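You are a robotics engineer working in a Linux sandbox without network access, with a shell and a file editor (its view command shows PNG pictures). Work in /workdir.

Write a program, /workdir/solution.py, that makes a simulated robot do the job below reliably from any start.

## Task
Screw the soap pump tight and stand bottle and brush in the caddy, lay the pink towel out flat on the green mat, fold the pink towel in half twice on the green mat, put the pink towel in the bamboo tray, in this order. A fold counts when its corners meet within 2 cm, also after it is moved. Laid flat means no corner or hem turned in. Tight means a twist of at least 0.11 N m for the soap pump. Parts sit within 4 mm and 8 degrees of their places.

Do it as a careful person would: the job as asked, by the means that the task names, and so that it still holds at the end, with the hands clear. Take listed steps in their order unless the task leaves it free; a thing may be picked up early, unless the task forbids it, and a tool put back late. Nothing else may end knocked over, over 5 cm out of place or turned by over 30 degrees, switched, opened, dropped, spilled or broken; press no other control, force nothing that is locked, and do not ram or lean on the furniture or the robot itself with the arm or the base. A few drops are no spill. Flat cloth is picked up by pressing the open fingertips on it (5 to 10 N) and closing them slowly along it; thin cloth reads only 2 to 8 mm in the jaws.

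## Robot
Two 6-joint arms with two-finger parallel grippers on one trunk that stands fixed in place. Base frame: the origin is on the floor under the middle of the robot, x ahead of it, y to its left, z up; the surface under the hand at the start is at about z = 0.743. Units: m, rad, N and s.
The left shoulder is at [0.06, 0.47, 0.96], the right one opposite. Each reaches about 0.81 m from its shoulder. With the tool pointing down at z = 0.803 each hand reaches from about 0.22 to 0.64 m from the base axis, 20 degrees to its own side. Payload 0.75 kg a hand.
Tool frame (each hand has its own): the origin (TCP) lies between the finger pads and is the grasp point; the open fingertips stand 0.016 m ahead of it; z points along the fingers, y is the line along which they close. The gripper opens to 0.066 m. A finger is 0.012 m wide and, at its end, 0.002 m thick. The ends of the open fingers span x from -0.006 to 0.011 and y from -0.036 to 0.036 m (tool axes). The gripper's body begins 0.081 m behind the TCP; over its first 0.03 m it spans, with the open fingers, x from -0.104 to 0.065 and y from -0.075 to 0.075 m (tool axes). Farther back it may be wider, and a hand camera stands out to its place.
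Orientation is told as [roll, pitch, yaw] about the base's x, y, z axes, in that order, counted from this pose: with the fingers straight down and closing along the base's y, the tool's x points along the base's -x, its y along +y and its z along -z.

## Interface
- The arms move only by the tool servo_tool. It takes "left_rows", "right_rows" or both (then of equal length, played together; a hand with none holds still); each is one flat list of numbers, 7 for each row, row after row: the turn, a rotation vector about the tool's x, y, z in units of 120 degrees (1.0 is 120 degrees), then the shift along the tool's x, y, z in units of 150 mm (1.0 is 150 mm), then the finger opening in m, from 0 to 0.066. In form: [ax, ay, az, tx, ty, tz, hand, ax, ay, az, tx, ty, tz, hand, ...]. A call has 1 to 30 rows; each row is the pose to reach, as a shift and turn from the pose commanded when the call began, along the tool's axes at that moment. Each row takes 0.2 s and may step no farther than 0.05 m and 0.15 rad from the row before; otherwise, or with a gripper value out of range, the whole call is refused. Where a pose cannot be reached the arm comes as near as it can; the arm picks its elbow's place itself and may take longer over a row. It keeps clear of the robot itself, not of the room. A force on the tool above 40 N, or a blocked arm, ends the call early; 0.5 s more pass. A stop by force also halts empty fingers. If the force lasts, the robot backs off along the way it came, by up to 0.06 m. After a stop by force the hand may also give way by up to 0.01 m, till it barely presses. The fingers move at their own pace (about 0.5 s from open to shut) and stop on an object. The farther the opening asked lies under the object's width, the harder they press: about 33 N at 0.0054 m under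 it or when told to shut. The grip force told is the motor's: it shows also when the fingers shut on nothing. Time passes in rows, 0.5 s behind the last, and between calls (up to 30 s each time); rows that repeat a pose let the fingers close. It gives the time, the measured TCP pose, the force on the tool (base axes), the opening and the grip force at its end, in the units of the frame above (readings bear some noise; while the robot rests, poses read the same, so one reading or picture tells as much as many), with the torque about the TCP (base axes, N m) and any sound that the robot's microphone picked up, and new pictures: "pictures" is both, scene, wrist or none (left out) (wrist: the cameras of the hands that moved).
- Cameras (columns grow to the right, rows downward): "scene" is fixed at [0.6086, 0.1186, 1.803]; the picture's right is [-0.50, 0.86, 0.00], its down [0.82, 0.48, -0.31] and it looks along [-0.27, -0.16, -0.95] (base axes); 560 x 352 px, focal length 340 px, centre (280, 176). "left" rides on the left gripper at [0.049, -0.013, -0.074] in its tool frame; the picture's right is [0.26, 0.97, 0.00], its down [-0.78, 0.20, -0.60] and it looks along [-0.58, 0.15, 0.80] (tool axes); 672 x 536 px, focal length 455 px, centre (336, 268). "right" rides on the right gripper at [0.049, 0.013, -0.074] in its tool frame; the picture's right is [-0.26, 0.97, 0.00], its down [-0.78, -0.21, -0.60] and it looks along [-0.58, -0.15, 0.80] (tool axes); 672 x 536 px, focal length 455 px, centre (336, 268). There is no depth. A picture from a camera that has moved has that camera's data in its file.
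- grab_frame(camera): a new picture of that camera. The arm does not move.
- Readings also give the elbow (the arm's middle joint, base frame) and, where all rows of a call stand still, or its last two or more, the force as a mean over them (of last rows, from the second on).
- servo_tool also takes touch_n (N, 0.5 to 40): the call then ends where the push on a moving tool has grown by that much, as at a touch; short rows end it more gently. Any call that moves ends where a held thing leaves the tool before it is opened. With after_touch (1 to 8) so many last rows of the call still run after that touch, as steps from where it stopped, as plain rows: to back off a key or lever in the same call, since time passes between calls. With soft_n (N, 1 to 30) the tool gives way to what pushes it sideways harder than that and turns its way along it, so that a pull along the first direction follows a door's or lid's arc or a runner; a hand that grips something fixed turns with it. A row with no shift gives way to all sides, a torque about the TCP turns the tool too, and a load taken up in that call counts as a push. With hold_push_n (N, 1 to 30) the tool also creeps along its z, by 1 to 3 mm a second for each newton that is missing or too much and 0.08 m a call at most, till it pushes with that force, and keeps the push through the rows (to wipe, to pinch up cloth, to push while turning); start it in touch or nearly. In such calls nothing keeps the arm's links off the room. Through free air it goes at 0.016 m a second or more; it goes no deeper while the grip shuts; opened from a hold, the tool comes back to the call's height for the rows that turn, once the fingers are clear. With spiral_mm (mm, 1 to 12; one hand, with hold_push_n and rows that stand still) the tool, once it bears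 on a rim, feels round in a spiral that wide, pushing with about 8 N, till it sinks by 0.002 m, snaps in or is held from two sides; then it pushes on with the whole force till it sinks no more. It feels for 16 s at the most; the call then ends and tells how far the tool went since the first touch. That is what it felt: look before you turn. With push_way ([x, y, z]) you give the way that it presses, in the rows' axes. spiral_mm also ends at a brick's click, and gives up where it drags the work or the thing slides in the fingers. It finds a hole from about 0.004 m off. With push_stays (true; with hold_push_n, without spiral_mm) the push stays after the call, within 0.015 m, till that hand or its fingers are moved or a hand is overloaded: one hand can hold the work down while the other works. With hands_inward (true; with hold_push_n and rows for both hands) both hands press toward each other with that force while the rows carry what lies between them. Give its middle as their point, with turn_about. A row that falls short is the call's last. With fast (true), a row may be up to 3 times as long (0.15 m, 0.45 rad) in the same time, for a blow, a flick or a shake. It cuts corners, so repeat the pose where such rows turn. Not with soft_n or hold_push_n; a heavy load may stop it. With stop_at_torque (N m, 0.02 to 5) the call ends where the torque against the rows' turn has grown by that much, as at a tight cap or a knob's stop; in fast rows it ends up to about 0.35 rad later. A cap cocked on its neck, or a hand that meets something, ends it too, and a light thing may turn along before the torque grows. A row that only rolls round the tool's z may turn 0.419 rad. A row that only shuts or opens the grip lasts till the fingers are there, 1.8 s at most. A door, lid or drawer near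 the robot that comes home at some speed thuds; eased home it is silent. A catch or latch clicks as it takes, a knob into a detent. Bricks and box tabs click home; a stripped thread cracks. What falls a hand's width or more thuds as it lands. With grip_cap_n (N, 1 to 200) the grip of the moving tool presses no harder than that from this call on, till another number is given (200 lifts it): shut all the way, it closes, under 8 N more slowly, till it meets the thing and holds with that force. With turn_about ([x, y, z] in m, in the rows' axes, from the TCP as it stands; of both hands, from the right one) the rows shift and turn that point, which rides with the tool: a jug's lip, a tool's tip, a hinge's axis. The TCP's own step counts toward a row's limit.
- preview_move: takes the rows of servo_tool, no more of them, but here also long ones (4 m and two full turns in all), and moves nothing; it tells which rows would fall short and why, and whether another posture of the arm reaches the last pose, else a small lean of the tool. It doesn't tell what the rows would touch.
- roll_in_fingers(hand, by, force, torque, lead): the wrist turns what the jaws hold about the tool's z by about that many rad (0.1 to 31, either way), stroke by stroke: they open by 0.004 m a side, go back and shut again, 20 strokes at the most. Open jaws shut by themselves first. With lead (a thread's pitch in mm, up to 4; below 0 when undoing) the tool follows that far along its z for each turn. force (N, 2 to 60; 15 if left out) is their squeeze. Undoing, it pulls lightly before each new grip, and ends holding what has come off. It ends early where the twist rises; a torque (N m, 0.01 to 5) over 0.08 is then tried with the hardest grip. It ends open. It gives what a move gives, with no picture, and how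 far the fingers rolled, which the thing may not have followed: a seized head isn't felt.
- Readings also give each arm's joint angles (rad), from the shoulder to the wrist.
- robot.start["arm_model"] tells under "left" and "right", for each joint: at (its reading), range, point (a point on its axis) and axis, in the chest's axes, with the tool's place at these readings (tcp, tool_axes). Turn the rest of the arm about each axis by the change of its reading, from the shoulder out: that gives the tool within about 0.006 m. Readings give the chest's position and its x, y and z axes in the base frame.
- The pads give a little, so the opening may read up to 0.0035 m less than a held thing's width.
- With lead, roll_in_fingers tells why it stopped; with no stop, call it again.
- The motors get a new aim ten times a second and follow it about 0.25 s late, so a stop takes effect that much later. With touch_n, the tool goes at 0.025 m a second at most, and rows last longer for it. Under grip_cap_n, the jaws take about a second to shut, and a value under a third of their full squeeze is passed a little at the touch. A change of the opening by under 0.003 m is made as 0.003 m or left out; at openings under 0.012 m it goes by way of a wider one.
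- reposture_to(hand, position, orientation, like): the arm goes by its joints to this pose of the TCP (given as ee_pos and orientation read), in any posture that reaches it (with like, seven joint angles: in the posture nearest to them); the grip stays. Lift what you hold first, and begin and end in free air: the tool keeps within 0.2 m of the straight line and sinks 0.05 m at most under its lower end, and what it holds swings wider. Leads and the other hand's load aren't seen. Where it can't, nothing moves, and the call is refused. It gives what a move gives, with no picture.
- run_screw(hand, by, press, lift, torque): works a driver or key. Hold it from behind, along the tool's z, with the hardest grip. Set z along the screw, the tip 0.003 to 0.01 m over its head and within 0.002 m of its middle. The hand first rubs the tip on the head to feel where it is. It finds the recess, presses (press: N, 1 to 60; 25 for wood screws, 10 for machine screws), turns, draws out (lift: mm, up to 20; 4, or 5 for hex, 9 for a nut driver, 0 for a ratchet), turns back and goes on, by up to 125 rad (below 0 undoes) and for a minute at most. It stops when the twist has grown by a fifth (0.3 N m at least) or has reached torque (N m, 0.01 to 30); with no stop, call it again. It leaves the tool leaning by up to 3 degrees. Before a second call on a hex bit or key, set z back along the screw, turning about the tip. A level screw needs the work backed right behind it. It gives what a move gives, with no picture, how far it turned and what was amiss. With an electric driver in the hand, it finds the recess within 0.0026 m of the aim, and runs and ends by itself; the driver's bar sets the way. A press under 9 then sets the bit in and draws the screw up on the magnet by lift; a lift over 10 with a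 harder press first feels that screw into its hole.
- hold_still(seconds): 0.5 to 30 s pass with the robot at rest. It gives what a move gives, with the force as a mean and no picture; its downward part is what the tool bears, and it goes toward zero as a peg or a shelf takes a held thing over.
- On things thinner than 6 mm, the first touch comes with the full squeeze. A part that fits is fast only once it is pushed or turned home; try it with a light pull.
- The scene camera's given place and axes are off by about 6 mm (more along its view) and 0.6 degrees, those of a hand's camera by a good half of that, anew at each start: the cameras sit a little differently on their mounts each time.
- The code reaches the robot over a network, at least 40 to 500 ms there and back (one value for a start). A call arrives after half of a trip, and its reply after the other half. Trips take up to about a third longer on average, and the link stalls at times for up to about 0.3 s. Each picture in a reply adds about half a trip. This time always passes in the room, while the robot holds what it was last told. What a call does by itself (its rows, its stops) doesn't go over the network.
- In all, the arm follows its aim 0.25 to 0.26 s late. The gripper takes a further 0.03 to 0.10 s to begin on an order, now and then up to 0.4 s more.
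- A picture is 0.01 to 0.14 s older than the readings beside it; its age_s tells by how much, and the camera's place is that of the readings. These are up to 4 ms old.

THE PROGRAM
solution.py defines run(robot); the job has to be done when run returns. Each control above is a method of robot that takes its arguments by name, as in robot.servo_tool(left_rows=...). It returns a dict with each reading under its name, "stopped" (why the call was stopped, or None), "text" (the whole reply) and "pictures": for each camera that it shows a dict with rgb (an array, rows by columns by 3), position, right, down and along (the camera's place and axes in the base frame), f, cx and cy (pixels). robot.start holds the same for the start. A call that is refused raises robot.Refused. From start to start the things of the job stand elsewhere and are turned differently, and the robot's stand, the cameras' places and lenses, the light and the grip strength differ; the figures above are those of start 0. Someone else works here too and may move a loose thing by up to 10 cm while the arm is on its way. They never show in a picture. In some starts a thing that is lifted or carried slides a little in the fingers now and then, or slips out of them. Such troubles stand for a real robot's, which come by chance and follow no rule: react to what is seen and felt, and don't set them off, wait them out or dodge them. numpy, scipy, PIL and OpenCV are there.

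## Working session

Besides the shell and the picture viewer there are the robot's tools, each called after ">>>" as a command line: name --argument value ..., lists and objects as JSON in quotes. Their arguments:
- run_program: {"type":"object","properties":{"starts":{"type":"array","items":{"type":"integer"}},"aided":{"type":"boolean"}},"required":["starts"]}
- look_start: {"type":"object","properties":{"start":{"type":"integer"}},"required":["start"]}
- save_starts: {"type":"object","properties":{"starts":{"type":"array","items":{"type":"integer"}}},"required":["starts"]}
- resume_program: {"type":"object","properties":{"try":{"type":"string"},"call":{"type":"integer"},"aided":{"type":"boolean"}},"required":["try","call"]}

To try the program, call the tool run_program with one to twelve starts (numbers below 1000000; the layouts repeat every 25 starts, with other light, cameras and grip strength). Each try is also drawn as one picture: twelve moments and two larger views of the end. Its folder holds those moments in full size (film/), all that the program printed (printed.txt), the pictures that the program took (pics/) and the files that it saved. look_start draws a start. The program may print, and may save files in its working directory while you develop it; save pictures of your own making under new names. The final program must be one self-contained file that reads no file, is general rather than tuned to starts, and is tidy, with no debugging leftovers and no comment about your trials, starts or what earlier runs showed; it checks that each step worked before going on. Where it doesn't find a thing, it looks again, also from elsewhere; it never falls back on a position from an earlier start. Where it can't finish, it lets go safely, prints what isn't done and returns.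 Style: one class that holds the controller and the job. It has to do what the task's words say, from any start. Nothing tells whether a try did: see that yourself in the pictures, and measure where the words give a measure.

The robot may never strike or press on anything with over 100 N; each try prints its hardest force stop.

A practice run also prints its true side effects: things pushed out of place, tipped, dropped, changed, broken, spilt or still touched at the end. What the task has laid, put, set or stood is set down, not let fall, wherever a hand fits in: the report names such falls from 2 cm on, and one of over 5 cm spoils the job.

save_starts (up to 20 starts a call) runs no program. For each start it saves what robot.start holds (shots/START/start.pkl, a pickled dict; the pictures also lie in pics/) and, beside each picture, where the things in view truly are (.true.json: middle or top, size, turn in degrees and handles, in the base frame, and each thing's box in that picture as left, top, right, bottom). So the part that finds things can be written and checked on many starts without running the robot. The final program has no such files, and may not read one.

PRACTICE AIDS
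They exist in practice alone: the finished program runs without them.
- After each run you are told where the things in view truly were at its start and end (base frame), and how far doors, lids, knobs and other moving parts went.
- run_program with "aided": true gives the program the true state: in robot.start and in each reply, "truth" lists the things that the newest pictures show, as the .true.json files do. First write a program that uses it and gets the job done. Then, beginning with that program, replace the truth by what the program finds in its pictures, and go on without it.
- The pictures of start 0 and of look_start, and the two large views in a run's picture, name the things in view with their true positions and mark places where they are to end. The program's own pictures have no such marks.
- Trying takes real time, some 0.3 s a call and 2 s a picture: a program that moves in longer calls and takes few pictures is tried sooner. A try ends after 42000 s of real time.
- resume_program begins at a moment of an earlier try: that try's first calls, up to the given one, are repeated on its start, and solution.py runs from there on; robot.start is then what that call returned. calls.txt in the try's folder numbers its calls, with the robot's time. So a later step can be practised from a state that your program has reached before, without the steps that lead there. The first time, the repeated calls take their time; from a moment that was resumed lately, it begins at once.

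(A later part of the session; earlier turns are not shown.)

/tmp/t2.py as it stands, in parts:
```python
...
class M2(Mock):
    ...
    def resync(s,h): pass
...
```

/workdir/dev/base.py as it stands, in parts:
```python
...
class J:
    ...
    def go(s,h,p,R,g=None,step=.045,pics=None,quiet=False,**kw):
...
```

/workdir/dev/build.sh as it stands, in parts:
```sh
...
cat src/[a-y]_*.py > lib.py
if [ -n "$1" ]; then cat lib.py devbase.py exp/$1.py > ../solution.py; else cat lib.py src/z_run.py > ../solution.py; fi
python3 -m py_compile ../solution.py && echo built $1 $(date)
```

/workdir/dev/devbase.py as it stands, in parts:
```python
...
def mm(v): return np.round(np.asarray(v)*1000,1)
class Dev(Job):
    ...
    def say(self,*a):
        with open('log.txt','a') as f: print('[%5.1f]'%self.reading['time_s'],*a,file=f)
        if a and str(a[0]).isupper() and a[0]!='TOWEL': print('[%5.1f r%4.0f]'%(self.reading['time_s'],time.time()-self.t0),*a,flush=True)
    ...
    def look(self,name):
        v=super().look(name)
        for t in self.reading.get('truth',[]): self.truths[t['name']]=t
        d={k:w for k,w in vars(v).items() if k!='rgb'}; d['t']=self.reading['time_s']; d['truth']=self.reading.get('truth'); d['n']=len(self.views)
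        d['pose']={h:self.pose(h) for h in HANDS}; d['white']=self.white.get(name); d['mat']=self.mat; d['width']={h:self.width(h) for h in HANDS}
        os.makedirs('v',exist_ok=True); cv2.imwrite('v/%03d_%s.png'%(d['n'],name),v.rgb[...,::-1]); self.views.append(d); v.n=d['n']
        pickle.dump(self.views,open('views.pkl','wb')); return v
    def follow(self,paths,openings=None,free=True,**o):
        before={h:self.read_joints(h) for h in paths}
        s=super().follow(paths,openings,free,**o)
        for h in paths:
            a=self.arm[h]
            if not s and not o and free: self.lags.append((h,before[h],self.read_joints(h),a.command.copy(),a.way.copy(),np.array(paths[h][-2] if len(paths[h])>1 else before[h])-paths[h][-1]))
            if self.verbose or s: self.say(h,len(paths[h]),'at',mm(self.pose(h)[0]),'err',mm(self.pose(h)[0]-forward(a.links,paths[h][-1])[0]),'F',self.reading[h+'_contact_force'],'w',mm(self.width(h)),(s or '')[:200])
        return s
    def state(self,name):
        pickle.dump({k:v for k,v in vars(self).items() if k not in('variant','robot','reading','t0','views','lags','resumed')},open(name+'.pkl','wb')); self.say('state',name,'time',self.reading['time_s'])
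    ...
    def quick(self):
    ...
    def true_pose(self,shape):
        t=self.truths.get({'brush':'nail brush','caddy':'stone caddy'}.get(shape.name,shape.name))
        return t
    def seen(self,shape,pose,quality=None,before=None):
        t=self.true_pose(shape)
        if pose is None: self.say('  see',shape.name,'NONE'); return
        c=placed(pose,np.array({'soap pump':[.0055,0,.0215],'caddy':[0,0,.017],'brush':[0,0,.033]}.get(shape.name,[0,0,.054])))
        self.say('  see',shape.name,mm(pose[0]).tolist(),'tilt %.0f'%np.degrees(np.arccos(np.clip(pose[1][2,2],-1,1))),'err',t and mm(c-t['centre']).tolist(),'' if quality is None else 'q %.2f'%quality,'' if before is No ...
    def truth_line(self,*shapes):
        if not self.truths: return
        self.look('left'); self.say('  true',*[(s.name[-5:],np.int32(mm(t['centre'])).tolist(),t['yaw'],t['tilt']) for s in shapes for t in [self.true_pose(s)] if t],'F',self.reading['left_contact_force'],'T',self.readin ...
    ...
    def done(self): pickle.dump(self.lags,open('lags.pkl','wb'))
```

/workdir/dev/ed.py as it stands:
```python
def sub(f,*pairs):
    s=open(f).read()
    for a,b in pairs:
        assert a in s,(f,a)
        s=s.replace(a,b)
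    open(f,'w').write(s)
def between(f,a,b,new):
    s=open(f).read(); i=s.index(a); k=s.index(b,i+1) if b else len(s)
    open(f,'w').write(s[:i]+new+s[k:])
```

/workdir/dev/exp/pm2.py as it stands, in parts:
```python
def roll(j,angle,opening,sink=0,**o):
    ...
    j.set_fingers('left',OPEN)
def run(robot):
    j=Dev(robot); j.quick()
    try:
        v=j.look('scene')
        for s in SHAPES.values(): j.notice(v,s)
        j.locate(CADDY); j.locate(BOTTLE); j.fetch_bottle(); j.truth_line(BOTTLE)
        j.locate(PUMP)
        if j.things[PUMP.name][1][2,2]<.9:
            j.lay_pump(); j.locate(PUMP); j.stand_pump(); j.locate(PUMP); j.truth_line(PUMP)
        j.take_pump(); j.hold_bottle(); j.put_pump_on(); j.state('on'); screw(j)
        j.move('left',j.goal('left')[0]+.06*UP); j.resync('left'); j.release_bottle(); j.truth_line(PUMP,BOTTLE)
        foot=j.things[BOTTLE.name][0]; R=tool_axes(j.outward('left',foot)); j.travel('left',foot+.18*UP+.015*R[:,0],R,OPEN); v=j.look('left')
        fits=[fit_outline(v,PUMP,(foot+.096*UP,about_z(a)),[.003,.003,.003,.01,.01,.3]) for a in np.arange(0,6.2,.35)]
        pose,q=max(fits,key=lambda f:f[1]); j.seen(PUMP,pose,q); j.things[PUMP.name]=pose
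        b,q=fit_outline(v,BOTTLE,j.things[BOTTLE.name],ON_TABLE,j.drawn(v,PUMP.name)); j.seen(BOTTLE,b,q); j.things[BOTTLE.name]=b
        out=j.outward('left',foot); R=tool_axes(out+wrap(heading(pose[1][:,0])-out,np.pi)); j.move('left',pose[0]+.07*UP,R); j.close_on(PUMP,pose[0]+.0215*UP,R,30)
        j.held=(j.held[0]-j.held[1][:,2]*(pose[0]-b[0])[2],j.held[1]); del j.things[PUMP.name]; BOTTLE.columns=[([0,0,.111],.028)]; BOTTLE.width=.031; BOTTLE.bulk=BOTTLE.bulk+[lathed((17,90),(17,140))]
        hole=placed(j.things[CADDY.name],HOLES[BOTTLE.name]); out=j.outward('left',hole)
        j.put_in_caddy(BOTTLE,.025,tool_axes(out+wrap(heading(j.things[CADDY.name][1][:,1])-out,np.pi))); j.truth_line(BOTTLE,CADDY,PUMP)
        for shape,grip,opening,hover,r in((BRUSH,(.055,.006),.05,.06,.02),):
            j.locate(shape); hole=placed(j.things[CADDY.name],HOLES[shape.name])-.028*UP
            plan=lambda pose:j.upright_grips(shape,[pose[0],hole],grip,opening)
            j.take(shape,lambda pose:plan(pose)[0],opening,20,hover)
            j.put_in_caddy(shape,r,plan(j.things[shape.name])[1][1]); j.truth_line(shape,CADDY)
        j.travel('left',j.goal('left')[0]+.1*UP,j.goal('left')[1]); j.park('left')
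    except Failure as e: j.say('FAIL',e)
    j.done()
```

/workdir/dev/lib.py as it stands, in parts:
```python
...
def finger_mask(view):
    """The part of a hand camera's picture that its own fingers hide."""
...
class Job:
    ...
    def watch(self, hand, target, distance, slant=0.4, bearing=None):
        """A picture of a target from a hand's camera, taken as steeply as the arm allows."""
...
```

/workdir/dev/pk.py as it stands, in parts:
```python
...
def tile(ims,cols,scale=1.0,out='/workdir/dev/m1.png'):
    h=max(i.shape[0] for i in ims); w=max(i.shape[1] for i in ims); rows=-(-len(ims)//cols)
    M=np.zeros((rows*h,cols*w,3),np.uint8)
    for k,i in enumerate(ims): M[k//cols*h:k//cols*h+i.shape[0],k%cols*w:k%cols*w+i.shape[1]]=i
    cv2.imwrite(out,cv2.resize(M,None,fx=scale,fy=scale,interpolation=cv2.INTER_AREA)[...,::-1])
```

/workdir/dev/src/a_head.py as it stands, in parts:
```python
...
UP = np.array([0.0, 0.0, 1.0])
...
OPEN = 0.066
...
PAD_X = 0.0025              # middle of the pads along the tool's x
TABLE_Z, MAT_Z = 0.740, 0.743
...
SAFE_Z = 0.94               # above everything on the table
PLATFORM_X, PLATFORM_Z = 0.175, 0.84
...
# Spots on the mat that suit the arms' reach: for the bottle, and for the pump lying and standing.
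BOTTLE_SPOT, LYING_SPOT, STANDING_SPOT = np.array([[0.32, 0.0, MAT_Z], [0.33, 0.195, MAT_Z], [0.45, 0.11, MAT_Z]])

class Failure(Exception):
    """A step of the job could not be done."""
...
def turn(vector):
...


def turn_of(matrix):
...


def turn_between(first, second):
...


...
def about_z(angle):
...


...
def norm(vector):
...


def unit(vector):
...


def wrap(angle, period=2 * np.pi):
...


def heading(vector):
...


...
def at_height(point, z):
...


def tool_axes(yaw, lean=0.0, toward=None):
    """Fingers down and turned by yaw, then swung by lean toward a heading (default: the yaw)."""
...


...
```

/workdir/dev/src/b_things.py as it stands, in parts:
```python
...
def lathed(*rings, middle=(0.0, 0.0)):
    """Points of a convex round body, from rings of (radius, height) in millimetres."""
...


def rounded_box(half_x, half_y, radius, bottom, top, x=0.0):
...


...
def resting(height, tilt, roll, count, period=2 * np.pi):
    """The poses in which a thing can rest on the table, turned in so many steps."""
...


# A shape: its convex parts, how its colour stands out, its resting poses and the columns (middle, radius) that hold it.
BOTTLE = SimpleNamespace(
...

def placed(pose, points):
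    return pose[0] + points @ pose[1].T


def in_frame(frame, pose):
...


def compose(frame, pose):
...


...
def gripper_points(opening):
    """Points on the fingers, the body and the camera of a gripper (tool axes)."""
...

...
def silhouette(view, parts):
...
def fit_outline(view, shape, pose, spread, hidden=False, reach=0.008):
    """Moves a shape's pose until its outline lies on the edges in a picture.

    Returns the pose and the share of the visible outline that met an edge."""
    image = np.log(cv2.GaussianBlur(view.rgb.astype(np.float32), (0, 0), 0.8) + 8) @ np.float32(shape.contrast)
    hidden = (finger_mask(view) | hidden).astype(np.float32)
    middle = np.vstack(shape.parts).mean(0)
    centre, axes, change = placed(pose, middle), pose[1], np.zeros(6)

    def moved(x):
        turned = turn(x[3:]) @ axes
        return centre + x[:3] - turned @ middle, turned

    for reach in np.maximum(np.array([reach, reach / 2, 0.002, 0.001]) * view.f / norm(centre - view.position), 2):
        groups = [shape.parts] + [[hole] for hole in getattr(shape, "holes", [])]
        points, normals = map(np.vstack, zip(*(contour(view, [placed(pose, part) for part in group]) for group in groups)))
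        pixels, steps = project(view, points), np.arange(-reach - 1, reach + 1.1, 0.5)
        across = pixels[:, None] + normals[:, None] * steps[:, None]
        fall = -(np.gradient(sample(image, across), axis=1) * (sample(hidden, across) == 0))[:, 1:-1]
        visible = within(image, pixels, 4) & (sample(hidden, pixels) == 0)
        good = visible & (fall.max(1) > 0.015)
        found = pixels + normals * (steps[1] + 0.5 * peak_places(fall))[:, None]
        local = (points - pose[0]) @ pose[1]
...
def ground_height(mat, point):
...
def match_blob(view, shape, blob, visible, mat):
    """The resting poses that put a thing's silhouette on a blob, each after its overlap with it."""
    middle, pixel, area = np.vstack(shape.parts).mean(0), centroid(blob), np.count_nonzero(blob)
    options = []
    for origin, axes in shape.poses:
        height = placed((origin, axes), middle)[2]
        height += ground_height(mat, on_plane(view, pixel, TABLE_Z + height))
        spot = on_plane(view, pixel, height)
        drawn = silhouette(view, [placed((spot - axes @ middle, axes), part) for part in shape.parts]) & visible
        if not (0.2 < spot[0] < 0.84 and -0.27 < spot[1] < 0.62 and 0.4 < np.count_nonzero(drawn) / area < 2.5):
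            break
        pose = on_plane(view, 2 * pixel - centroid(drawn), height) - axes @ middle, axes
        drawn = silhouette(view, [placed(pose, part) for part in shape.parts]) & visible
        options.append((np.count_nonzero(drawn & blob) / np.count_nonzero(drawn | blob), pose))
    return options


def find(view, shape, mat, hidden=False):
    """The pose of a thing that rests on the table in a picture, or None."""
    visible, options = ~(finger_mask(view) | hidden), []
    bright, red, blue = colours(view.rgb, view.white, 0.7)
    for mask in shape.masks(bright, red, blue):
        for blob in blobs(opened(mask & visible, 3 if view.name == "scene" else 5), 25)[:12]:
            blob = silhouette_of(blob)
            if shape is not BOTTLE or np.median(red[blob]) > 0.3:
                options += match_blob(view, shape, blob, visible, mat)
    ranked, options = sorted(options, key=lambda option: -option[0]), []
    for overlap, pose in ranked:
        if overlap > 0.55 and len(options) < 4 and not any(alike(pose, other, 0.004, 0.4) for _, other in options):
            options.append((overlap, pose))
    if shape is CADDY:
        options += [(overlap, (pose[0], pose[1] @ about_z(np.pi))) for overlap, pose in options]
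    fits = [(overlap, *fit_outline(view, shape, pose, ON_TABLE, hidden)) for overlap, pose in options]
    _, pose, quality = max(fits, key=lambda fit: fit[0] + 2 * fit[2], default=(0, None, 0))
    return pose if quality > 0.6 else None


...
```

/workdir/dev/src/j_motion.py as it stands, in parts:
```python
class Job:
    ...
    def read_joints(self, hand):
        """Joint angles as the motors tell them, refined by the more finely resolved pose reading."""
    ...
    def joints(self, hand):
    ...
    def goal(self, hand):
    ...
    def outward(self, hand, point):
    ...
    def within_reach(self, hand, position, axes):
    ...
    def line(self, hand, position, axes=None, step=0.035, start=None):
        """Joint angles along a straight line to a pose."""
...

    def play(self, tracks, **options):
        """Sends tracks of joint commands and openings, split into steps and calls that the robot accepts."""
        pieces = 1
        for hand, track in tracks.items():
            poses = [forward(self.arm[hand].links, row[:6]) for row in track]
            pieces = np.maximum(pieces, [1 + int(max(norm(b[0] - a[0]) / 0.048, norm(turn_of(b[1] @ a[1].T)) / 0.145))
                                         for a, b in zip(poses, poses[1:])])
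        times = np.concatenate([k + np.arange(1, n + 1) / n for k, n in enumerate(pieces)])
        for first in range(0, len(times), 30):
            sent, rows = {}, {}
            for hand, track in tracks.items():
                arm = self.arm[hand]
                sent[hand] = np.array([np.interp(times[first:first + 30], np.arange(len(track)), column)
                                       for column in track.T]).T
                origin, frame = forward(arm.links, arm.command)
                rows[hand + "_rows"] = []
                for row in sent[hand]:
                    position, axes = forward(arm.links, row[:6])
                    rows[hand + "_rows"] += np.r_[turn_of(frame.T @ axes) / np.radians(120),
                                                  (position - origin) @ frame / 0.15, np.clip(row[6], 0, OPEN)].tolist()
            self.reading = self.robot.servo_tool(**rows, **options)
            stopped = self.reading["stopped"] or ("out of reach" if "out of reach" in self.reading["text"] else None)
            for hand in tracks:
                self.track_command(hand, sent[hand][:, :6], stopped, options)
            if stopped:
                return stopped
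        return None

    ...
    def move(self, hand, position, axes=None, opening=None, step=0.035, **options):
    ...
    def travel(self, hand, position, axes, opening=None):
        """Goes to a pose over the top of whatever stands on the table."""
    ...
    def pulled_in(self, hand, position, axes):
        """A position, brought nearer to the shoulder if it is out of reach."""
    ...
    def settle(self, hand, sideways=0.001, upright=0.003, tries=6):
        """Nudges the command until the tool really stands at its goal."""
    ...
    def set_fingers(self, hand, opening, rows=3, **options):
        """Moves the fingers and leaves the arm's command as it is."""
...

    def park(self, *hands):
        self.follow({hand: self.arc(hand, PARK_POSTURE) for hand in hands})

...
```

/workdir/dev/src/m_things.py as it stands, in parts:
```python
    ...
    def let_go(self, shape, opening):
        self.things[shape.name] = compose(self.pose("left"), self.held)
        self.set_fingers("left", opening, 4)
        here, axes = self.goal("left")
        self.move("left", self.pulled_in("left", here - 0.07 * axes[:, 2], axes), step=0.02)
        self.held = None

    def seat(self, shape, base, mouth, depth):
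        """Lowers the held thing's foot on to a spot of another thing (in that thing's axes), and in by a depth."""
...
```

View /tmp/a.png

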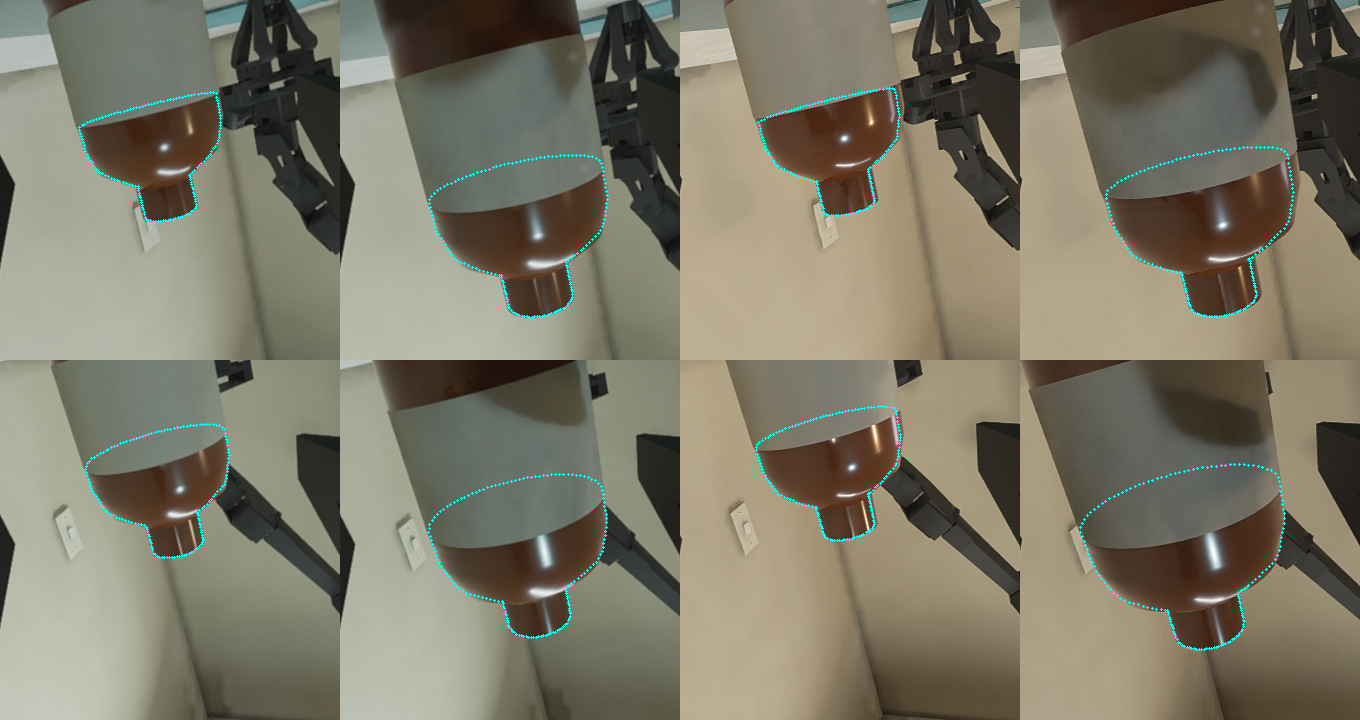

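```bash
cd /workdir/dev; python3 - <<'E'
from ed import *
sub('src/a_head.py',('[[0.32, 0.0, MAT_Z], [0.33, 0.195, MAT_Z]','[[0.31, 0.03, MAT_Z], [0.33, 0.195, MAT_Z]'))
between('src/b_things.py','# A shape: its convex','def placed(','''def shape_of(name, parts, masks, contrast, poses, columns, width=0.0, bulk=(), holes=(), cover=()):
    """A thing as convex parts, with how its colour stands out and the poses in which it rests.

    Columns (middle, radius) enclose it; bulk is more of it in other colours; cover may hide the parts."""
    return SimpleNamespace(name=name, parts=parts, masks=masks, contrast=contrast, poses=poses, columns=columns,
                           width=width, bulk=list(bulk), holes=holes, cover=cover, middle=np.vstack(parts).mean(0))


SHOULDER = lathed((25, 69), (25, 78), (22.8, 85.5), (17.2, 90.5), (12, 94))
BOTTLE = shape_of("soap bottle", [SHOULDER, lathed((10, 90), (10, 108))], amber, [0.8, -1, -0.2], resting(0, 0, 0, 1),
                  [([0, 0, 0.082], 0.026)], 0.049, [lathed((26, 0), (26, 85), (12, 108))])
DISPENSER = shape_of("soap bottle with its pump", [SHOULDER], amber, BOTTLE.contrast, BOTTLE.poses,
                     [([0, 0, 0.112], 0.028)], 0.031, BOTTLE.bulk + [lathed((17, 90), (17, 140))],
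                     cover=[lathed((17, 93), (17, 116), (11, 138))])
BRUSH = shape_of("brush", [lathed((18.5, 22), (18.5, 34)), lathed((8, 36), (13.5, 48), (15, 56), (13.4, 62), (7, 66))],
                 wooden, [1, 0, -1], resting(0, 0, 0, 1), [([0, 0, 0.047], 0.02)], 0.029, [lathed((20, 0), (20, 34))])
PUMP = shape_of("soap pump", [lathed((15.7, 0), (15.7, 17), (13.5, 21)), lathed((4.5, 20), (4.5, 36)),
                              lathed((9.7, 33.7), (9.7, 42.8)), rounded_box(13.4, 3, 1, 36.8, 41.8, 13.4)],
                black, [0, -1, 0], resting(0, 0, 0, 12) + resting(0.0195, 1.79, 1.32, 18) + resting(0.0195, 1.79, -1.32, 18),
                [([0, 0, 0.012], 0.02), ([0.012, 0, 0.035], 0.016)], 0.031)
CADDY = shape_of("caddy", [rounded_box(68, 34, 12, 0, 34)], slate, [-2.2, 0, 1.2], resting(0, 0, 0, 15, np.pi),
                 [([x, 0, -0.004], 0.04) for x in (-0.036, 0, 0.036)],
                 holes=[lathed((26, 33.5), middle=(30, 0)), lathed((20, 33.5), middle=(-36, 0))])
SHAPES = {shape.name: shape for shape in (CADDY, BOTTLE, DISPENSER, BRUSH, PUMP)}
HOLES = {DISPENSER.name: np.array([0.030, 0, 0.034]), BRUSH.name: np.array([-0.036, 0, 0.034])}
NECK = np.array([0, 0, 0.108])
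COLLAR_GRIP = 0.0215        # of the TCP over the pump's lower rim
# How far a fit may stray from a pose (shift and turn): seen from afar, from close by, and in the fingers.
ON_TABLE = np.array([0.008, 0.008, 0.0008, 0.003, 0.003, 0.2])
CLOSE_BY = np.array([0.008, 0.008, 0.004, 0.003, 0.003, 0.06])
IN_HAND = np.array([0.003, 0.003, 0.003, 0.006, 0.006, 0.06])


''')
sub('src/b_things.py',
('''    hidden = (finger_mask(view) | hidden).astype(np.float32)
    middle = np.vstack(shape.parts).mean(0)
    centre, axes, change = placed(pose, middle), pose[1], np.zeros(6)
''','''    hidden = (finger_mask(view) | hidden | silhouette(view, [placed(pose, part) for part in shape.cover])).astype(np.float32)
    centre, axes, change = placed(pose, shape.middle), pose[1], np.zeros(6)
'''),('turned @ middle, turned','turned @ shape.middle, turned'),('getattr(shape, "holes", [])','shape.holes'),
('middle, pixel, area = np.vstack(shape.parts).mean(0), centroid','middle, pixel, area = shape.middle, centroid'),
('if shape is not BOTTLE or','if shape.masks is not amber or'))
sub('src/j_motion.py',
('''    def play(self, tracks, **options):''','''    def play(self, tracks, turn_limit=0.145, **options):'''),
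('''norm(turn_of(b[1] @ a[1].T)) / 0.145))''','''norm(turn_of(b[1] @ a[1].T)) / turn_limit))'''),
('''    def park(self, *hands):''','''    def roll(self, hand, angle, pace=0.38, **options):
        """Turns only the last joint, clockwise as the hand sees it. Returns the angle turned, and any stop."""
        arm = self.arm[hand]
        sense, before = arm.links.sense[5], self.read_joints(hand)[5]
        track = np.tile(np.r_[arm.command, arm.opening], (2 + int(abs(angle) / pace), 1))
        track[:, 5] += np.linspace(0, angle * sense, len(track))
        stopped = self.play({hand: track}, 0.41, **options)
        arm.goal = np.r_[arm.goal[:5], self.joints(hand)[5]]
        return (self.read_joints(hand)[5] - before) * sense, stopped

    def roll_room(self, hand):
        """How far the last joint can still be turned back (negative) and on."""
        arm = self.arm[hand]
        return np.sort((arm.links.limits[5] + [0.12, -0.12] - arm.command[5]) * arm.links.sense[5])

    def park(self, *hands):'''),
('''        self.held = None
''','''        self.held = None
        self.cargo = None
'''))
open('src/m_things.py','w').write('''
    # ------------------------------------------------------------ finding the small things

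    def drawn(self, view, *shapes):
        """The part of a picture that these things cover, with a margin."""
        parts = [placed(self.things[shape.name], part) for shape in shapes if shape.name in self.things
                 for part in shape.parts + shape.bulk]
        return cv2.dilate(silhouette(view, parts).view(np.uint8), np.ones((7, 7), np.uint8)) > 0

    def notice(self, view, shape, track=False):
        """Notes where a thing rests, if a picture shows it. Tracking, its last pose is tried first."""
        last = self.things.get(shape.name)
        hidden = self.drawn(view, *{PUMP.name: [CADDY], CADDY.name: [DISPENSER]}.get(shape.name, []))
        pose, quality = fit_outline(view, shape, last, ON_TABLE, hidden) if track else (None, 0)
        if quality < 0.75:
            pose = find(view, shape, self.mat, hidden)
        if pose is not None:
            self.things[shape.name] = (pose[0], last[1]) if shape is DISPENSER else pose
        self.seen(shape, pose, quality)
        return pose is not None

    def middle(self, shape):
        return placed(self.things[shape.name], shape.middle)

    def upright(self, shape):
        return self.things[shape.name][1][2, 2] > 0.9

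    def locate(self, shape):
        """Looks for a thing where it was last, then with the scene camera, then all over the table."""
        def close_look(spot):
            distance = norm((spot - self.arm["left"].links.shoulder)[:2])
            return self.notice(self.watch("left", spot, 0.3, np.clip(2 * distance - 0.45, 0, 0.4)), shape)

        if shape.name in self.things and close_look(self.middle(shape)):
            return
        self.park("left")
        if self.notice(self.look("scene"), shape) and close_look(self.middle(shape)):
            return
        for x, y in ((0.3, 0.4), (0.47, 0.4), (0.64, 0.4), (0.64, 0.22), (0.47, 0.22), (0.3, 0.22), (0.3, 0.03), (0.47, 0.03)):
            if close_look(np.array([x, y, TABLE_Z + 0.03])) and close_look(self.middle(shape)):
                return
        raise Failure(f"the {shape.name} was not found")

    # ------------------------------------------------------------ taking, carrying and setting down

    def columns(self, but):
        """Upright cylinders (x, y, top, radius) that hold the small things, except one."""
        return np.array([[*placed(pose, np.array(middle)) + radius * UP, radius] for name, pose in self.things.items()
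                         if name != but.name for middle, radius in SHAPES[name].columns]).reshape(-1, 4)

    def has_room(self, position, axes, opening, shape, margin):
        """Whether the left hand can come to a pose from above without touching anything but a thing."""
        if not all(self.within_reach("left", position + rise * UP, axes) for rise in (0, 0.035)):
            return False
        points, columns = placed((position, axes), gripper_points(opening)), self.columns(shape)
        beside = norm(points[:, None, :2] - columns[:, :2]) - columns[:, 3]
        platform = np.maximum(points[:, 0] - PLATFORM_X, points[:, 2] - PLATFORM_Z)
        return (np.all(np.maximum(beside, 2 * (points[:, 2:] - columns[:, 2])) > margin) and platform.min() > margin
                and points[:, 2].min() > ground_height(self.mat, position) + 0.001)

    def upright_grips(self, shape, feet, grip, opening):
        """Tool poses with one common lean that hold a round thing standing at each of several places."""
        for margin in (0.014, 0.007, 0.0):
            for lean in np.radians(sorted(range(-32, 53, 4), key=lambda lean: abs(lean - 1))):
                poses = []
                for foot in feet:
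                    frames = (tool_axes(self.outward("left", foot) + spin, lean)
                              for spin in np.radians(sorted(range(-135, 136, 15), key=abs)))
                    options = ((foot + grip[0] * UP - axes @ [PAD_X, 0, grip[1]], axes) for axes in frames)
                    poses.append(next((pose for pose in options if self.has_room(*pose, opening, shape, margin)), None))
                if all(poses):
                    return poses
        raise Failure(f"there is no room to hold the {shape.name}")

    def collar_grip(self, shape, pose, height):
        """A tool pose over the pump's collar, with the nozzle between the fingers."""
        out = self.outward("left", pose[0])
        for lean in np.radians(np.arange(0, 30, 4)):
            for flip in (0, np.pi):
                axes = tool_axes(out + flip + wrap(heading(pose[1][:, 0]) - out, np.pi), lean, out)
                if self.upright(shape) and self.has_room(pose[0] + height * UP, axes, 0.055, shape, 0.002):
                    return pose[0] + height * UP, axes
        raise Failure(f"there is no room to hold the {shape.name}")

    def take(self, shape, plan, opening, force, hover):
        """Grips a thing with the left hand as a plan for its pose says, following it if it is moved meanwhile."""
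        for _ in range(4):
            position, axes = plan(self.things[shape.name])
            self.travel("left", self.pulled_in("left", position - hover * axes[:, 2] + 0.012 * axes[:, 0], axes), axes, opening)
            for _ in range(2):
                if not self.notice(self.look("left"), shape, track=True):
                    self.locate(shape)
                    break
                target, frame = plan(self.things[shape.name])
                if norm(target - position) > 0.012 or norm(turn_of(frame @ axes.T)) > 0.3:
                    break
                position, axes = target, frame
                self.move("left", position - 0.8 * hover * axes[:, 2], axes)
            else:
                return self.close_on(shape, position, axes, force)
        raise Failure(f"the {shape.name} could not be approached")

    def close_on(self, shape, position, axes, force):
        """The last stretch of a grip, corrected by a look between the fingers."""
        expected = self.things[shape.name]
        stopped = self.move("left", position, axes, step=0.012)
        pose, quality = fit_outline(self.look("left"), shape, expected, CLOSE_BY, reach=0.005)
        self.seen(shape, pose, quality)
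        if stopped or quality < 0.4:
            raise Failure(f"the {shape.name} is not between the fingers")
        shift = placed(pose, shape.middle) - placed(expected, shape.middle)
        self.move("left", position + np.clip(shift, [-0.01, -0.01, 0], 0.01))
        self.settle("left", 0.0012, 0.002, 4)
        origin, frame = in_frame(self.pose("left"), pose)
        width = self.set_fingers("left", 0.0, 7, grip_cap_n=force)
        self.say("grip", shape.name, mm(width), mm(origin))
        if abs(width - shape.width) > 0.005:
            raise Failure(f"the {shape.name} could not be gripped")
        self.held = origin - np.array([0, origin[1] - frame[1, 2] * (origin @ frame[:, 2]), 0]), frame
        self.cargo, self.things[shape.name] = shape, pose

    def foot(self):
        return placed(self.pose("left"), self.held[0])

    def check_hold(self):
        shape = self.cargo
        self.things[shape.name] = compose(self.pose("left"), self.held)
        if self.width("left") < shape.width - 0.008:
            self.cargo = None
            raise Failure(f"the {shape.name} slipped from the fingers")

    def turned_like(self, axes):
        """The left tool's axes, turned about the vertical to face the way these do."""
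        first = self.goal("left")[1]
        return about_z(heading((axes @ first.T)[:, 0])) @ first

    def carry(self, position, axes):
        """Carries the held thing to above a tool pose, by the way on which it can stay lowest."""
        shape, (start, first) = self.cargo, self.goal("left")
        columns, swing = self.columns(shape), heading((axes @ first.T)[:, 0])
        spin = self.spin("left") + swing - wrap(self.outward("left", position) - self.outward("left", start))
        swing += wrap(spin) - spin
        body = placed(compose((start, first), self.held), np.vstack(shape.parts + shape.bulk))
        under, radius = start[2] - body[:, 2].min(), norm((body - self.foot())[:, :2]).max()
        shares = np.linspace(0, 1, 2 + int(max(norm(position - start) / 0.022, abs(swing) / 0.12)))
        frames = [about_z(share * swing) @ first for share in shares]
        aside = np.cross(unit(at_height(position - start, 0)), UP)
        options = []
        for bow in np.linspace(-0.16, 0.16, 9):
            points = start + shares[:, None] * (position - start) + bow * np.sin(np.pi * shares)[:, None] * aside
            feet = points + [frame @ self.held[0] for frame in frames]
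            near = norm(feet[:, None, :2] - columns[:, :2]) < columns[:, 3] + radius + 0.02
            floor = np.where(near, columns[:, 2], MAT_Z).max(1, initial=MAT_Z) + 0.015 + under
            floor[-1] = max(floor[-1], position[2])
            points[:, 2] = (floor - 0.02 * np.maximum(np.abs(np.subtract.outer(*[np.arange(len(floor))] * 2)) - 1, 0)).max(1)
            fine = all(self.has_room(point, frame, shape.width, shape, 0.004) for point, frame in zip(points[1:-1], frames[1:-1]))
            options.append((points[:, 2].mean() + 0.05 * abs(bow) + (not fine), points))
        cost, points = min(options, key=lambda option: option[0])
        if cost > 1.5:
            points = options[4][1]
            points[:, 2] = np.maximum(points[:, 2], columns[:, 2].max() + 0.015 + under)
        path = []
        for point, frame in zip(points, frames):
            path += self.line("left", self.pulled_in("left", point, frame), frame, 0.033, path[-1] if path else None)
        stopped = self.follow({"left": path})
        self.check_hold()
        if stopped:
            raise Failure(f"the way of the {shape.name} was blocked")

    def put_down(self, foot, axes=None):
        """Carries the held thing's foot to a spot of the mat and sets it down there."""
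        here, first = self.goal("left")
        if axes is None:
            swing = self.outward("left", foot) - self.outward("left", here) - self.spin("left")
            frames = [about_z(swing + extra) @ first for extra in np.radians(sorted(range(-135, 136, 15), key=abs))]
            axes = next((frame for frame in frames
                         if self.has_room(foot - frame @ self.held[0], frame, OPEN, self.cargo, 0.005)), frames[0])
        self.carry(foot - axes @ self.held[0], axes)
        self.set_down(foot - axes @ self.held[0])

    def set_down(self, position):
        """Lowers what the left hand holds until it rests, and lets go."""
        shape = self.cargo
        self.move("left", position + 0.008 * UP, step=0.01)
        self.settle("left", 0.003, 0.002, 2)
        self.check_hold()
        self.move("left", position - 0.001 * UP, step=0.003, free=False)
        self.things[shape.name] = compose((position, self.goal("left")[1]), self.held)
        self.let_go()

    def let_go(self):
        """Opens the left hand and draws it back from what stands between its fingers."""
        self.cargo = None
        self.set_fingers("left", min(OPEN, max(self.arm["left"].opening, self.width("left") + 0.022)), 4)
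        here, axes = self.goal("left")
        if here[2] < SAFE_Z:
            self.move("left", self.pulled_in("left", here - 0.07 * axes[:, 2], axes), step=0.02)

    def recover(self):
        """After a step has failed: sets down what is held, and gets both hands clear."""
        if self.cargo:
            lying = not self.upright(self.cargo)
            spot = LYING_SPOT + 0.02 * UP if lying else BOTTLE_SPOT if self.cargo in (BOTTLE, DISPENSER) else STANDING_SPOT
            try:
                self.put_down(spot)
            except Failure:
                pass
        self.let_go()
        if self.goal("right")[0][2] < SAFE_Z:
            self.release_bottle()

    def persist(self, step, *arguments, attempts=4):
        """Does a step, and begins it anew where it fails."""
        for attempt in range(attempts):
            try:
                return step(*arguments)
            except Failure as failure:
                self.say("RETRY", failure)
                self.recover()
                if attempt == attempts - 1:
                    raise

    # ------------------------------------------------------------ fitting one thing into another

    def sight(self, base, mouth):
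        """Measures the held thing and another in one picture. Returns the offset from its foot to a spot of the other."""
        shape, view = self.cargo, self.look("left")
        self.check_hold()
        pose, quality = fit_outline(view, shape, self.things[shape.name], IN_HAND, reach=0.005)
        self.seen(shape, pose, quality, self.things[shape.name])
        if quality > 0.6:
            self.things[shape.name], self.held = pose, in_frame(self.pose("left"), pose)
        hidden = self.drawn(view, *(other for other in SHAPES.values() if other not in (base, CADDY)))
        pose, quality = fit_outline(view, base, self.things[base.name], CLOSE_BY * [1, 1, 0.5, 1, 1, 0.3], hidden)
        self.seen(base, pose, quality, self.things[base.name])
        if quality > 0.3:
            self.things[base.name] = pose
        return placed(self.things[base.name], mouth) - self.foot(), quality

    def press_down(self, distance):
        """Lowers the left hand in short steps straight over its spot, until it has gone so far or bears on something."""
        spot = self.goal("left")[0]
        aim = spot.copy()
        for height in np.arange(0.004, distance + 0.008, 0.004):
            aim[2] = spot[2] - height
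            stopped = self.move("left", aim, step=0.0021, free=False)
            drift = self.pose("left")[0] - at_height(spot, aim[2])
            if stopped or drift[2] > 0.006:
                return
            aim -= np.clip(0.5 * drift, -0.0008, 0.0008)

    def seat(self, base, mouth, axes, depth, play):
        """Brings the held thing's foot over an opening of another thing and lowers it in by a depth."""
        def aim(offset):
            frame = self.goal("left")[1]
            frame = turn(turn_between((frame @ self.held[1])[:, 2], UP)) @ frame
            return placed(self.things[base.name], mouth) + offset - frame @ self.held[0], frame

        axes = self.turned_like(axes)
        self.carry(placed(self.things[base.name], mouth) + 0.025 * UP + 0.03 * axes[:, 0] - axes @ self.held[0], axes)
        self.set_fingers("left", 0.0, 4)
        if self.sight(base, mouth)[1] < 0.3:
            raise Failure(f"the {base.name} is not where it was")
        for nudge in ([0, 0, 0], [0, 0, 0], [1, 0, 0], [-1, 0, 0], [0, 1, 0], [0, -1, 0]):
            self.move("left", *aim(0.014 * UP), step=0.02)
            self.sight(base, mouth)
            self.move("left", *aim(0.005 * UP + play * axes @ nudge), step=0.005)
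            self.settle("left", 0.0006, 0.003, 6)
            self.say("settled", mm(self.pose("left")[0] - self.goal("left")[0])); self.truth_line(self.cargo, base)
            self.press_down(depth + 0.005)
            sunk = self.sight(base, mouth)[0]
            self.say("sunk", mm(sunk)); self.truth_line(self.cargo, base)
            if sunk[2] > 0.6 * depth:
                return
        raise Failure(f"the {self.cargo.name} does not go into its place")

    # ------------------------------------------------------------ the pump, the bottle and the brush

    def fetch_bottle(self):
        """Stands the bottle on the mat, where both hands reach it."""
        def grips(pose):
            return self.upright_grips(BOTTLE, [pose[0], BOTTLE_SPOT], (0.06, 0.0), OPEN)

        self.take(BOTTLE, lambda pose: grips(pose)[0], OPEN, 25, 0.085)
        self.put_down(BOTTLE_SPOT)

    def lay_pump(self):
        """Lays the pump on the mat with its head pointing away from the left shoulder."""
        def plan(pose):
            collar, along = placed(pose, 0.011 * UP), heading(pose[1][:, 2])
            out = self.outward("left", collar)
            for margin in (0.008, 0.0):
                for off, lean in sorted(((off, lean) for off in (0, -15, 15, -30, 30, -75, 75) for lean in range(0, 45, 4)),
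                                        key=lambda option: 1.5 * abs(option[0]) + option[1]):
                    axes = tool_axes(along + np.radians(off), np.radians(lean), out)
                    for rise in (0.0, 0.003, 0.006):
                        position = collar + rise * UP - axes @ [PAD_X, 0, 0.007]
                        if self.has_room(position, axes, 0.048, PUMP, margin):
                            return position, axes
            raise Failure("there is no room to hold the soap pump")

        self.take(PUMP, plan, 0.048, 15, 0.06)
        swing = about_z(self.outward("left", LYING_SPOT) - heading(self.things[PUMP.name][1][:, 2]))
        self.put_down(LYING_SPOT + 0.0195 * UP, swing @ self.goal("left")[1])

    def stand_pump(self):
        """Takes the lying pump with the hand leaning back, and swings it upright."""
        pose = self.things[PUMP.name]
        axes = tool_axes(heading(pose[1][:, 2]), np.radians(-38))
        position = placed(pose, 0.0125 * UP) - axes @ [PAD_X, 0, 0.008]
        self.travel("left", position - 0.04 * axes[:, 2], axes, 0.05)
        self.close_on(PUMP, position, axes, 10)
        frame = tool_axes(self.outward("left", STANDING_SPOT), np.radians(50))
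        rim = placed(self.held, lathed((15.7, 0)))
        end = at_height(STANDING_SPOT - frame @ self.held[0], MAT_Z - (rim @ frame.T)[:, 2].min())
        path = self.line("left", position + 0.03 * UP)
        self.follow({"left": path + self.line("left", end + 0.025 * UP, frame, start=path[-1])})
        self.set_down(end)

    def hold_bottle(self):
        """The right hand grips the bottle from the side."""
        pose = self.things[BOTTLE.name]
        axes = tool_axes(self.outward("right", pose[0]) + 0.35, np.radians(85))
        grip = 0.066 * UP - axes @ [PAD_X, 0, 0.004]
        self.travel("right", pose[0] + grip - 0.08 * axes[:, 2] + 0.005 * UP, axes, OPEN)
        for back in (0.04, 0.0):
            pose, quality = fit_outline(self.look("right"), BOTTLE, pose, CLOSE_BY * [1, 1, 1.5, 3, 3, 1], reach=0.012)
            self.seen(BOTTLE, pose, quality, self.things[BOTTLE.name])
            if quality < 0.35:
                raise Failure("the soap bottle is not where it was")
            self.move("right", pose[0] + grip - back * axes[:, 2], step=0.012)
        self.settle("right", tries=3)
        if abs(self.set_fingers("right", 0.0, 7, grip_cap_n=25) - BOTTLE.width) > 0.005:
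            raise Failure("the soap bottle could not be held")

    def release_bottle(self):
        self.set_fingers("right", OPEN)
        here, axes = self.goal("right")
        self.move("right", here - 0.08 * axes[:, 2], step=0.02)
        self.move("right", at_height(self.goal("right")[0], SAFE_Z))
        self.park("right")

    def tighten(self):
        """Turns the seated pump by half turns, which keep its nozzle between the fingers, until it is tight."""
        spot, stops = self.pose("left")[0], 0
        for _ in range(16):
            turned, stopped = self.roll("left", min(self.roll_room("left")[1], 1.05 * np.pi), 0.2, stop_at_torque=0.2)
            self.say("stroke %.2f" % turned, mm(self.pose("left")[0] - spot), mm(self.width("left")), (stopped or "")[:90]); self.truth_line(PUMP, BOTTLE)
            self.check_hold()
            stops = stops + 1 if stopped and (turned < 0.6 or not stops) else bool(stopped)
            if stops == 2:
                return
            if self.roll_room("left")[1] > 1.0 and stopped:
                continue
            spot[2] = self.pose("left")[0][2]
            self.set_fingers("left", OPEN)
            self.move("left", spot)
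            self.roll("left", -np.pi)
            if not self.arm["left"].sure:
                self.resync("left")
            self.move("left", spot)
            self.settle("left", 0.001, 0.0015, 4)
            self.set_fingers("left", 0.0, 6)
            self.sight(BOTTLE, NECK)
            self.move("left", spot - 0.003 * UP, free=False)
        raise Failure("the soap pump does not get tight")

    def screw_on_pump(self):
        self.locate(BOTTLE)
        if norm((self.things[BOTTLE.name][0] - BOTTLE_SPOT)[:2]) > 0.02:
            self.fetch_bottle()
        for _ in range(4):
            self.locate(PUMP)
            pose = self.things[PUMP.name]
            if self.upright(PUMP):
                break
            aside = wrap(heading(pose[1][:, 2]) - self.outward("left", LYING_SPOT))
            if abs(aside) < 0.3 and norm((pose[0] - LYING_SPOT)[:2]) < 0.025:
                self.stand_pump()
            else:
                self.lay_pump()
        self.take(PUMP, lambda pose: self.collar_grip(PUMP, pose, COLLAR_GRIP), 0.055, 30, 0.065)
        self.hold_bottle()
        self.seat(BOTTLE, NECK, tool_axes(self.outward("left", BOTTLE_SPOT) + 0.5), 0.0065, 0.0012)
        self.state("on")
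        self.tighten()
        nozzle, foot = heading(self.things.pop(PUMP.name)[1][:, 0]), self.things.pop(BOTTLE.name)[0]
        self.things[DISPENSER.name] = at_height(foot, MAT_Z), about_z(nozzle)
        self.let_go()
        self.release_bottle()

    def stand_in_caddy(self, shape):
        def hole():
            return placed(self.things[CADDY.name], HOLES[shape.name])

        def grips(pose):
            return self.upright_grips(shape, [pose[0], hole() - 0.024 * UP], (0.055, 0.006), 0.05)

        self.locate(CADDY)
        self.locate(shape)
        if shape is BRUSH:
            self.take(shape, lambda pose: grips(pose)[0], 0.05, 25, 0.06)
            axes = grips(self.things[shape.name])[1][1]
        else:
            self.take(shape, lambda pose: self.collar_grip(shape, pose, 0.096 + COLLAR_GRIP), 0.055, 30, 0.06)
            out = self.outward("left", hole())
            axes = tool_axes(out + wrap(heading(self.things[CADDY.name][1][:, 1]) - out, np.pi))
        self.seat(CADDY, HOLES[shape.name], axes, 0.026, 0.003)
        self.let_go()

    def fill_caddy(self):
        scene = self.look("scene")
        for shape in (CADDY, BOTTLE, BRUSH, PUMP):
            self.notice(scene, shape)
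        self.persist(self.screw_on_pump)
        self.state("tight")
        self.persist(self.stand_in_caddy, DISPENSER)
        self.persist(self.stand_in_caddy, BRUSH)
''')
sub('devbase.py',("'caddy':'stone caddy'}.get","'caddy':'stone caddy',DISPENSER.name:'soap bottle'}.get"))
open('exp/pm3.py','w').write('''def run(robot):
    j=Dev(robot); j.quick()
    try:
        j.fill_caddy(); j.truth_line(BOTTLE,BRUSH,CADDY)
        j.travel('left',j.goal('left')[0]+.1*UP,j.goal('left')[1]); j.park('left')
    except Failure as e: j.say('FAIL',e)
    j.done()
''')
E
./build.sh pm3; cat /tmp/t2.py; cat mock.py
```

```text
built pm3 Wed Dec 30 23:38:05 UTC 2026
import sys,json,glob,time; sys.path.insert(0,'/workdir/dev')
from mock import *
exec(open('/workdir/dev/exp/pm2.py').read())
lib.fit_outline=lambda v,s,p,*a,**k:(p,1)
class M2(Mock):
    def notice(s,v,sh,track=0): return True
    def seen(s,*a): pass
    def truth_line(s,*a): pass
    def pose(s,h): return s.goal(h)
    def width(s,h): return s.w if s.arm[h].opening==0 else s.arm[h].opening
    def drawn(s,*a): return False
    def cover(s,*a): return False
    def tail(s): return ''
    def resync(s,h): pass
for st in range(25):
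    T={t['name']:t for t in json.load(open(glob.glob(f'/workdir/shots/{st}/pics/*scene*.true.json')[0]))['things']}
    if any(n not in T for n in('soap pump','soap bottle','nail brush','stone caddy')): continue
    j=M2((*T['green mat']['top'][:2],0)); j.loud=st==int(sys.argv[1]); t0=time.time(); j.reading={'right_contact_force':0}
    P=lambda n:at_height(T[n]['centre'],.74); BOTTLE.columns=[([0,0,.082],.026)]
    R=about_z(np.radians(T['soap pump']['yaw']-49))@about_y(1.79)@about_z(1.32)
    j.things={'caddy':(P('stone caddy'),about_z(np.radians(T['stone caddy']['yaw']+90))),'soap bottle':(P('soap bottle'),np.eye(3)),'brush':(P('nail brush'),np.eye(3)),'soap pump':(at_height(np.array(T['soap pump']['centre'])-R@[.0055,0,.0215],.7595),R)}
    try:
        j.w=.049; j.locate(BOTTLE); j.fetch_bottle(); j.w=.031; j.locate(PUMP); j.lay_pump(); j.locate(PUMP); j.stand_pump()
        j.things['soap pump']=(STANDING_SPOT,about_z(j.outward('left',STANDING_SPOT)+1.57)); j.locate(PUMP); j.take_pump(); j.w=.049; j.hold_bottle(); j.w=.031; j.put_pump_on(); j.move('left',j.goal('left')[0]+.06*UP); j.release_bottle()
        del j.things[PUMP.name]; BOTTLE.columns=[([0,0,.111],.028)]; j.locate(CADDY); o=[]
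        for shape,grip,opening,hover,r in((BOTTLE,(.064,.008),OPEN,.1,.025),(BRUSH,(.055,.006),.05,.06,.02)):
            j.w=shape.width; j.locate(shape); hole=placed(j.things[CADDY.name],HOLES[shape.name])-.028*UP
            plan=lambda pose:j.upright_grips(shape,[pose[0],hole],grip,opening)
            j.take(shape,lambda pose:plan(pose)[0],opening,20,hover); R=plan(j.things[shape.name])[1][1]
            j.put_in_caddy(shape,r,R); o+=[round(np.degrees(np.arccos(-R[2,2]))),round(np.degrees(j.spin('left')))]
        print(st,'ok t=%.0f cpu %.1f'%(j.t,time.time()-t0),o,'maxstep %.2f'%np.abs(np.diff(j.trail['left'],axis=0)).max())
    except Failure as e:
        import traceback; print(st,'FAIL',e,[f.name for f in traceback.extract_tb(e.__traceback__)])
"""kinematic dry run: perfect arms, no pictures"""
import sys,pickle; sys.path.insert(0,'/workdir/dev')
import lib; from lib import *
np.set_printoptions(precision=3,suppress=True,linewidth=170)
lib.mm=mm=lambda v: np.round(np.asarray(v)*1000,1)
class Mock(Job):
    def __init__(s,mat=(.38,-.005,0)):
        super().__init__(SimpleNamespace(start=pickle.load(open('/workdir/shots/0/start.pkl','rb')))); s.mat=np.array(mat); s.t=0; s.variant=0; s.loud=True
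        for h in HANDS: s.arm[h].goal=PARK_POSTURE.copy(); s.arm[h].sure=True
        s.trail={h:[] for h in HANDS}
    def say(s,*a):
        if s.loud: print('[%.1f]'%s.t,*a)
    def tw(s): return {'own_corners':[s.on_mat(x,y-.02) for x in(-.14,.14) for y in (-.215,.215)]}
    def state(s,n): pass
    def joints(s,h): return s.arm[h].goal
    def pose(s,h): p,R=s.goal(h); return p+.005*UP,R
    def read_joints(s,h): return s.arm[h].goal
    def width(s,h): return max(s.arm[h].opening,.003)
    def play(s,tracks,**o): s.t+=.2*len(next(iter(tracks.values())))+.7
    def follow(s,paths,openings=None,free=True,**o):
        n=max(map(len,paths.values())); s.t+=.2*n+.7
        for h,p in paths.items():
            p=np.array([s.arm[h].goal]+list(p)); s.trail[h]+=list(p); s.arm[h].goal=p[-1]
            if openings and h in openings: s.arm[h].opening=float(np.ravel(openings[h])[-1])
            P,R=s.goal(h); s.say(h,len(p)-1,'tip',mm(P+R@FINGERTIP),'lean %.0f'%np.degrees(np.arccos(-R[2,2])),'q',p[-1],'maxstep %.2f'%np.abs(np.diff(p,axis=0)).max())
    def look(s,name):
        s.t+=.4
        v=s.hand_view(name,s.joints(name)) if name!='scene' else SimpleNamespace(name=name)
        return v
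```

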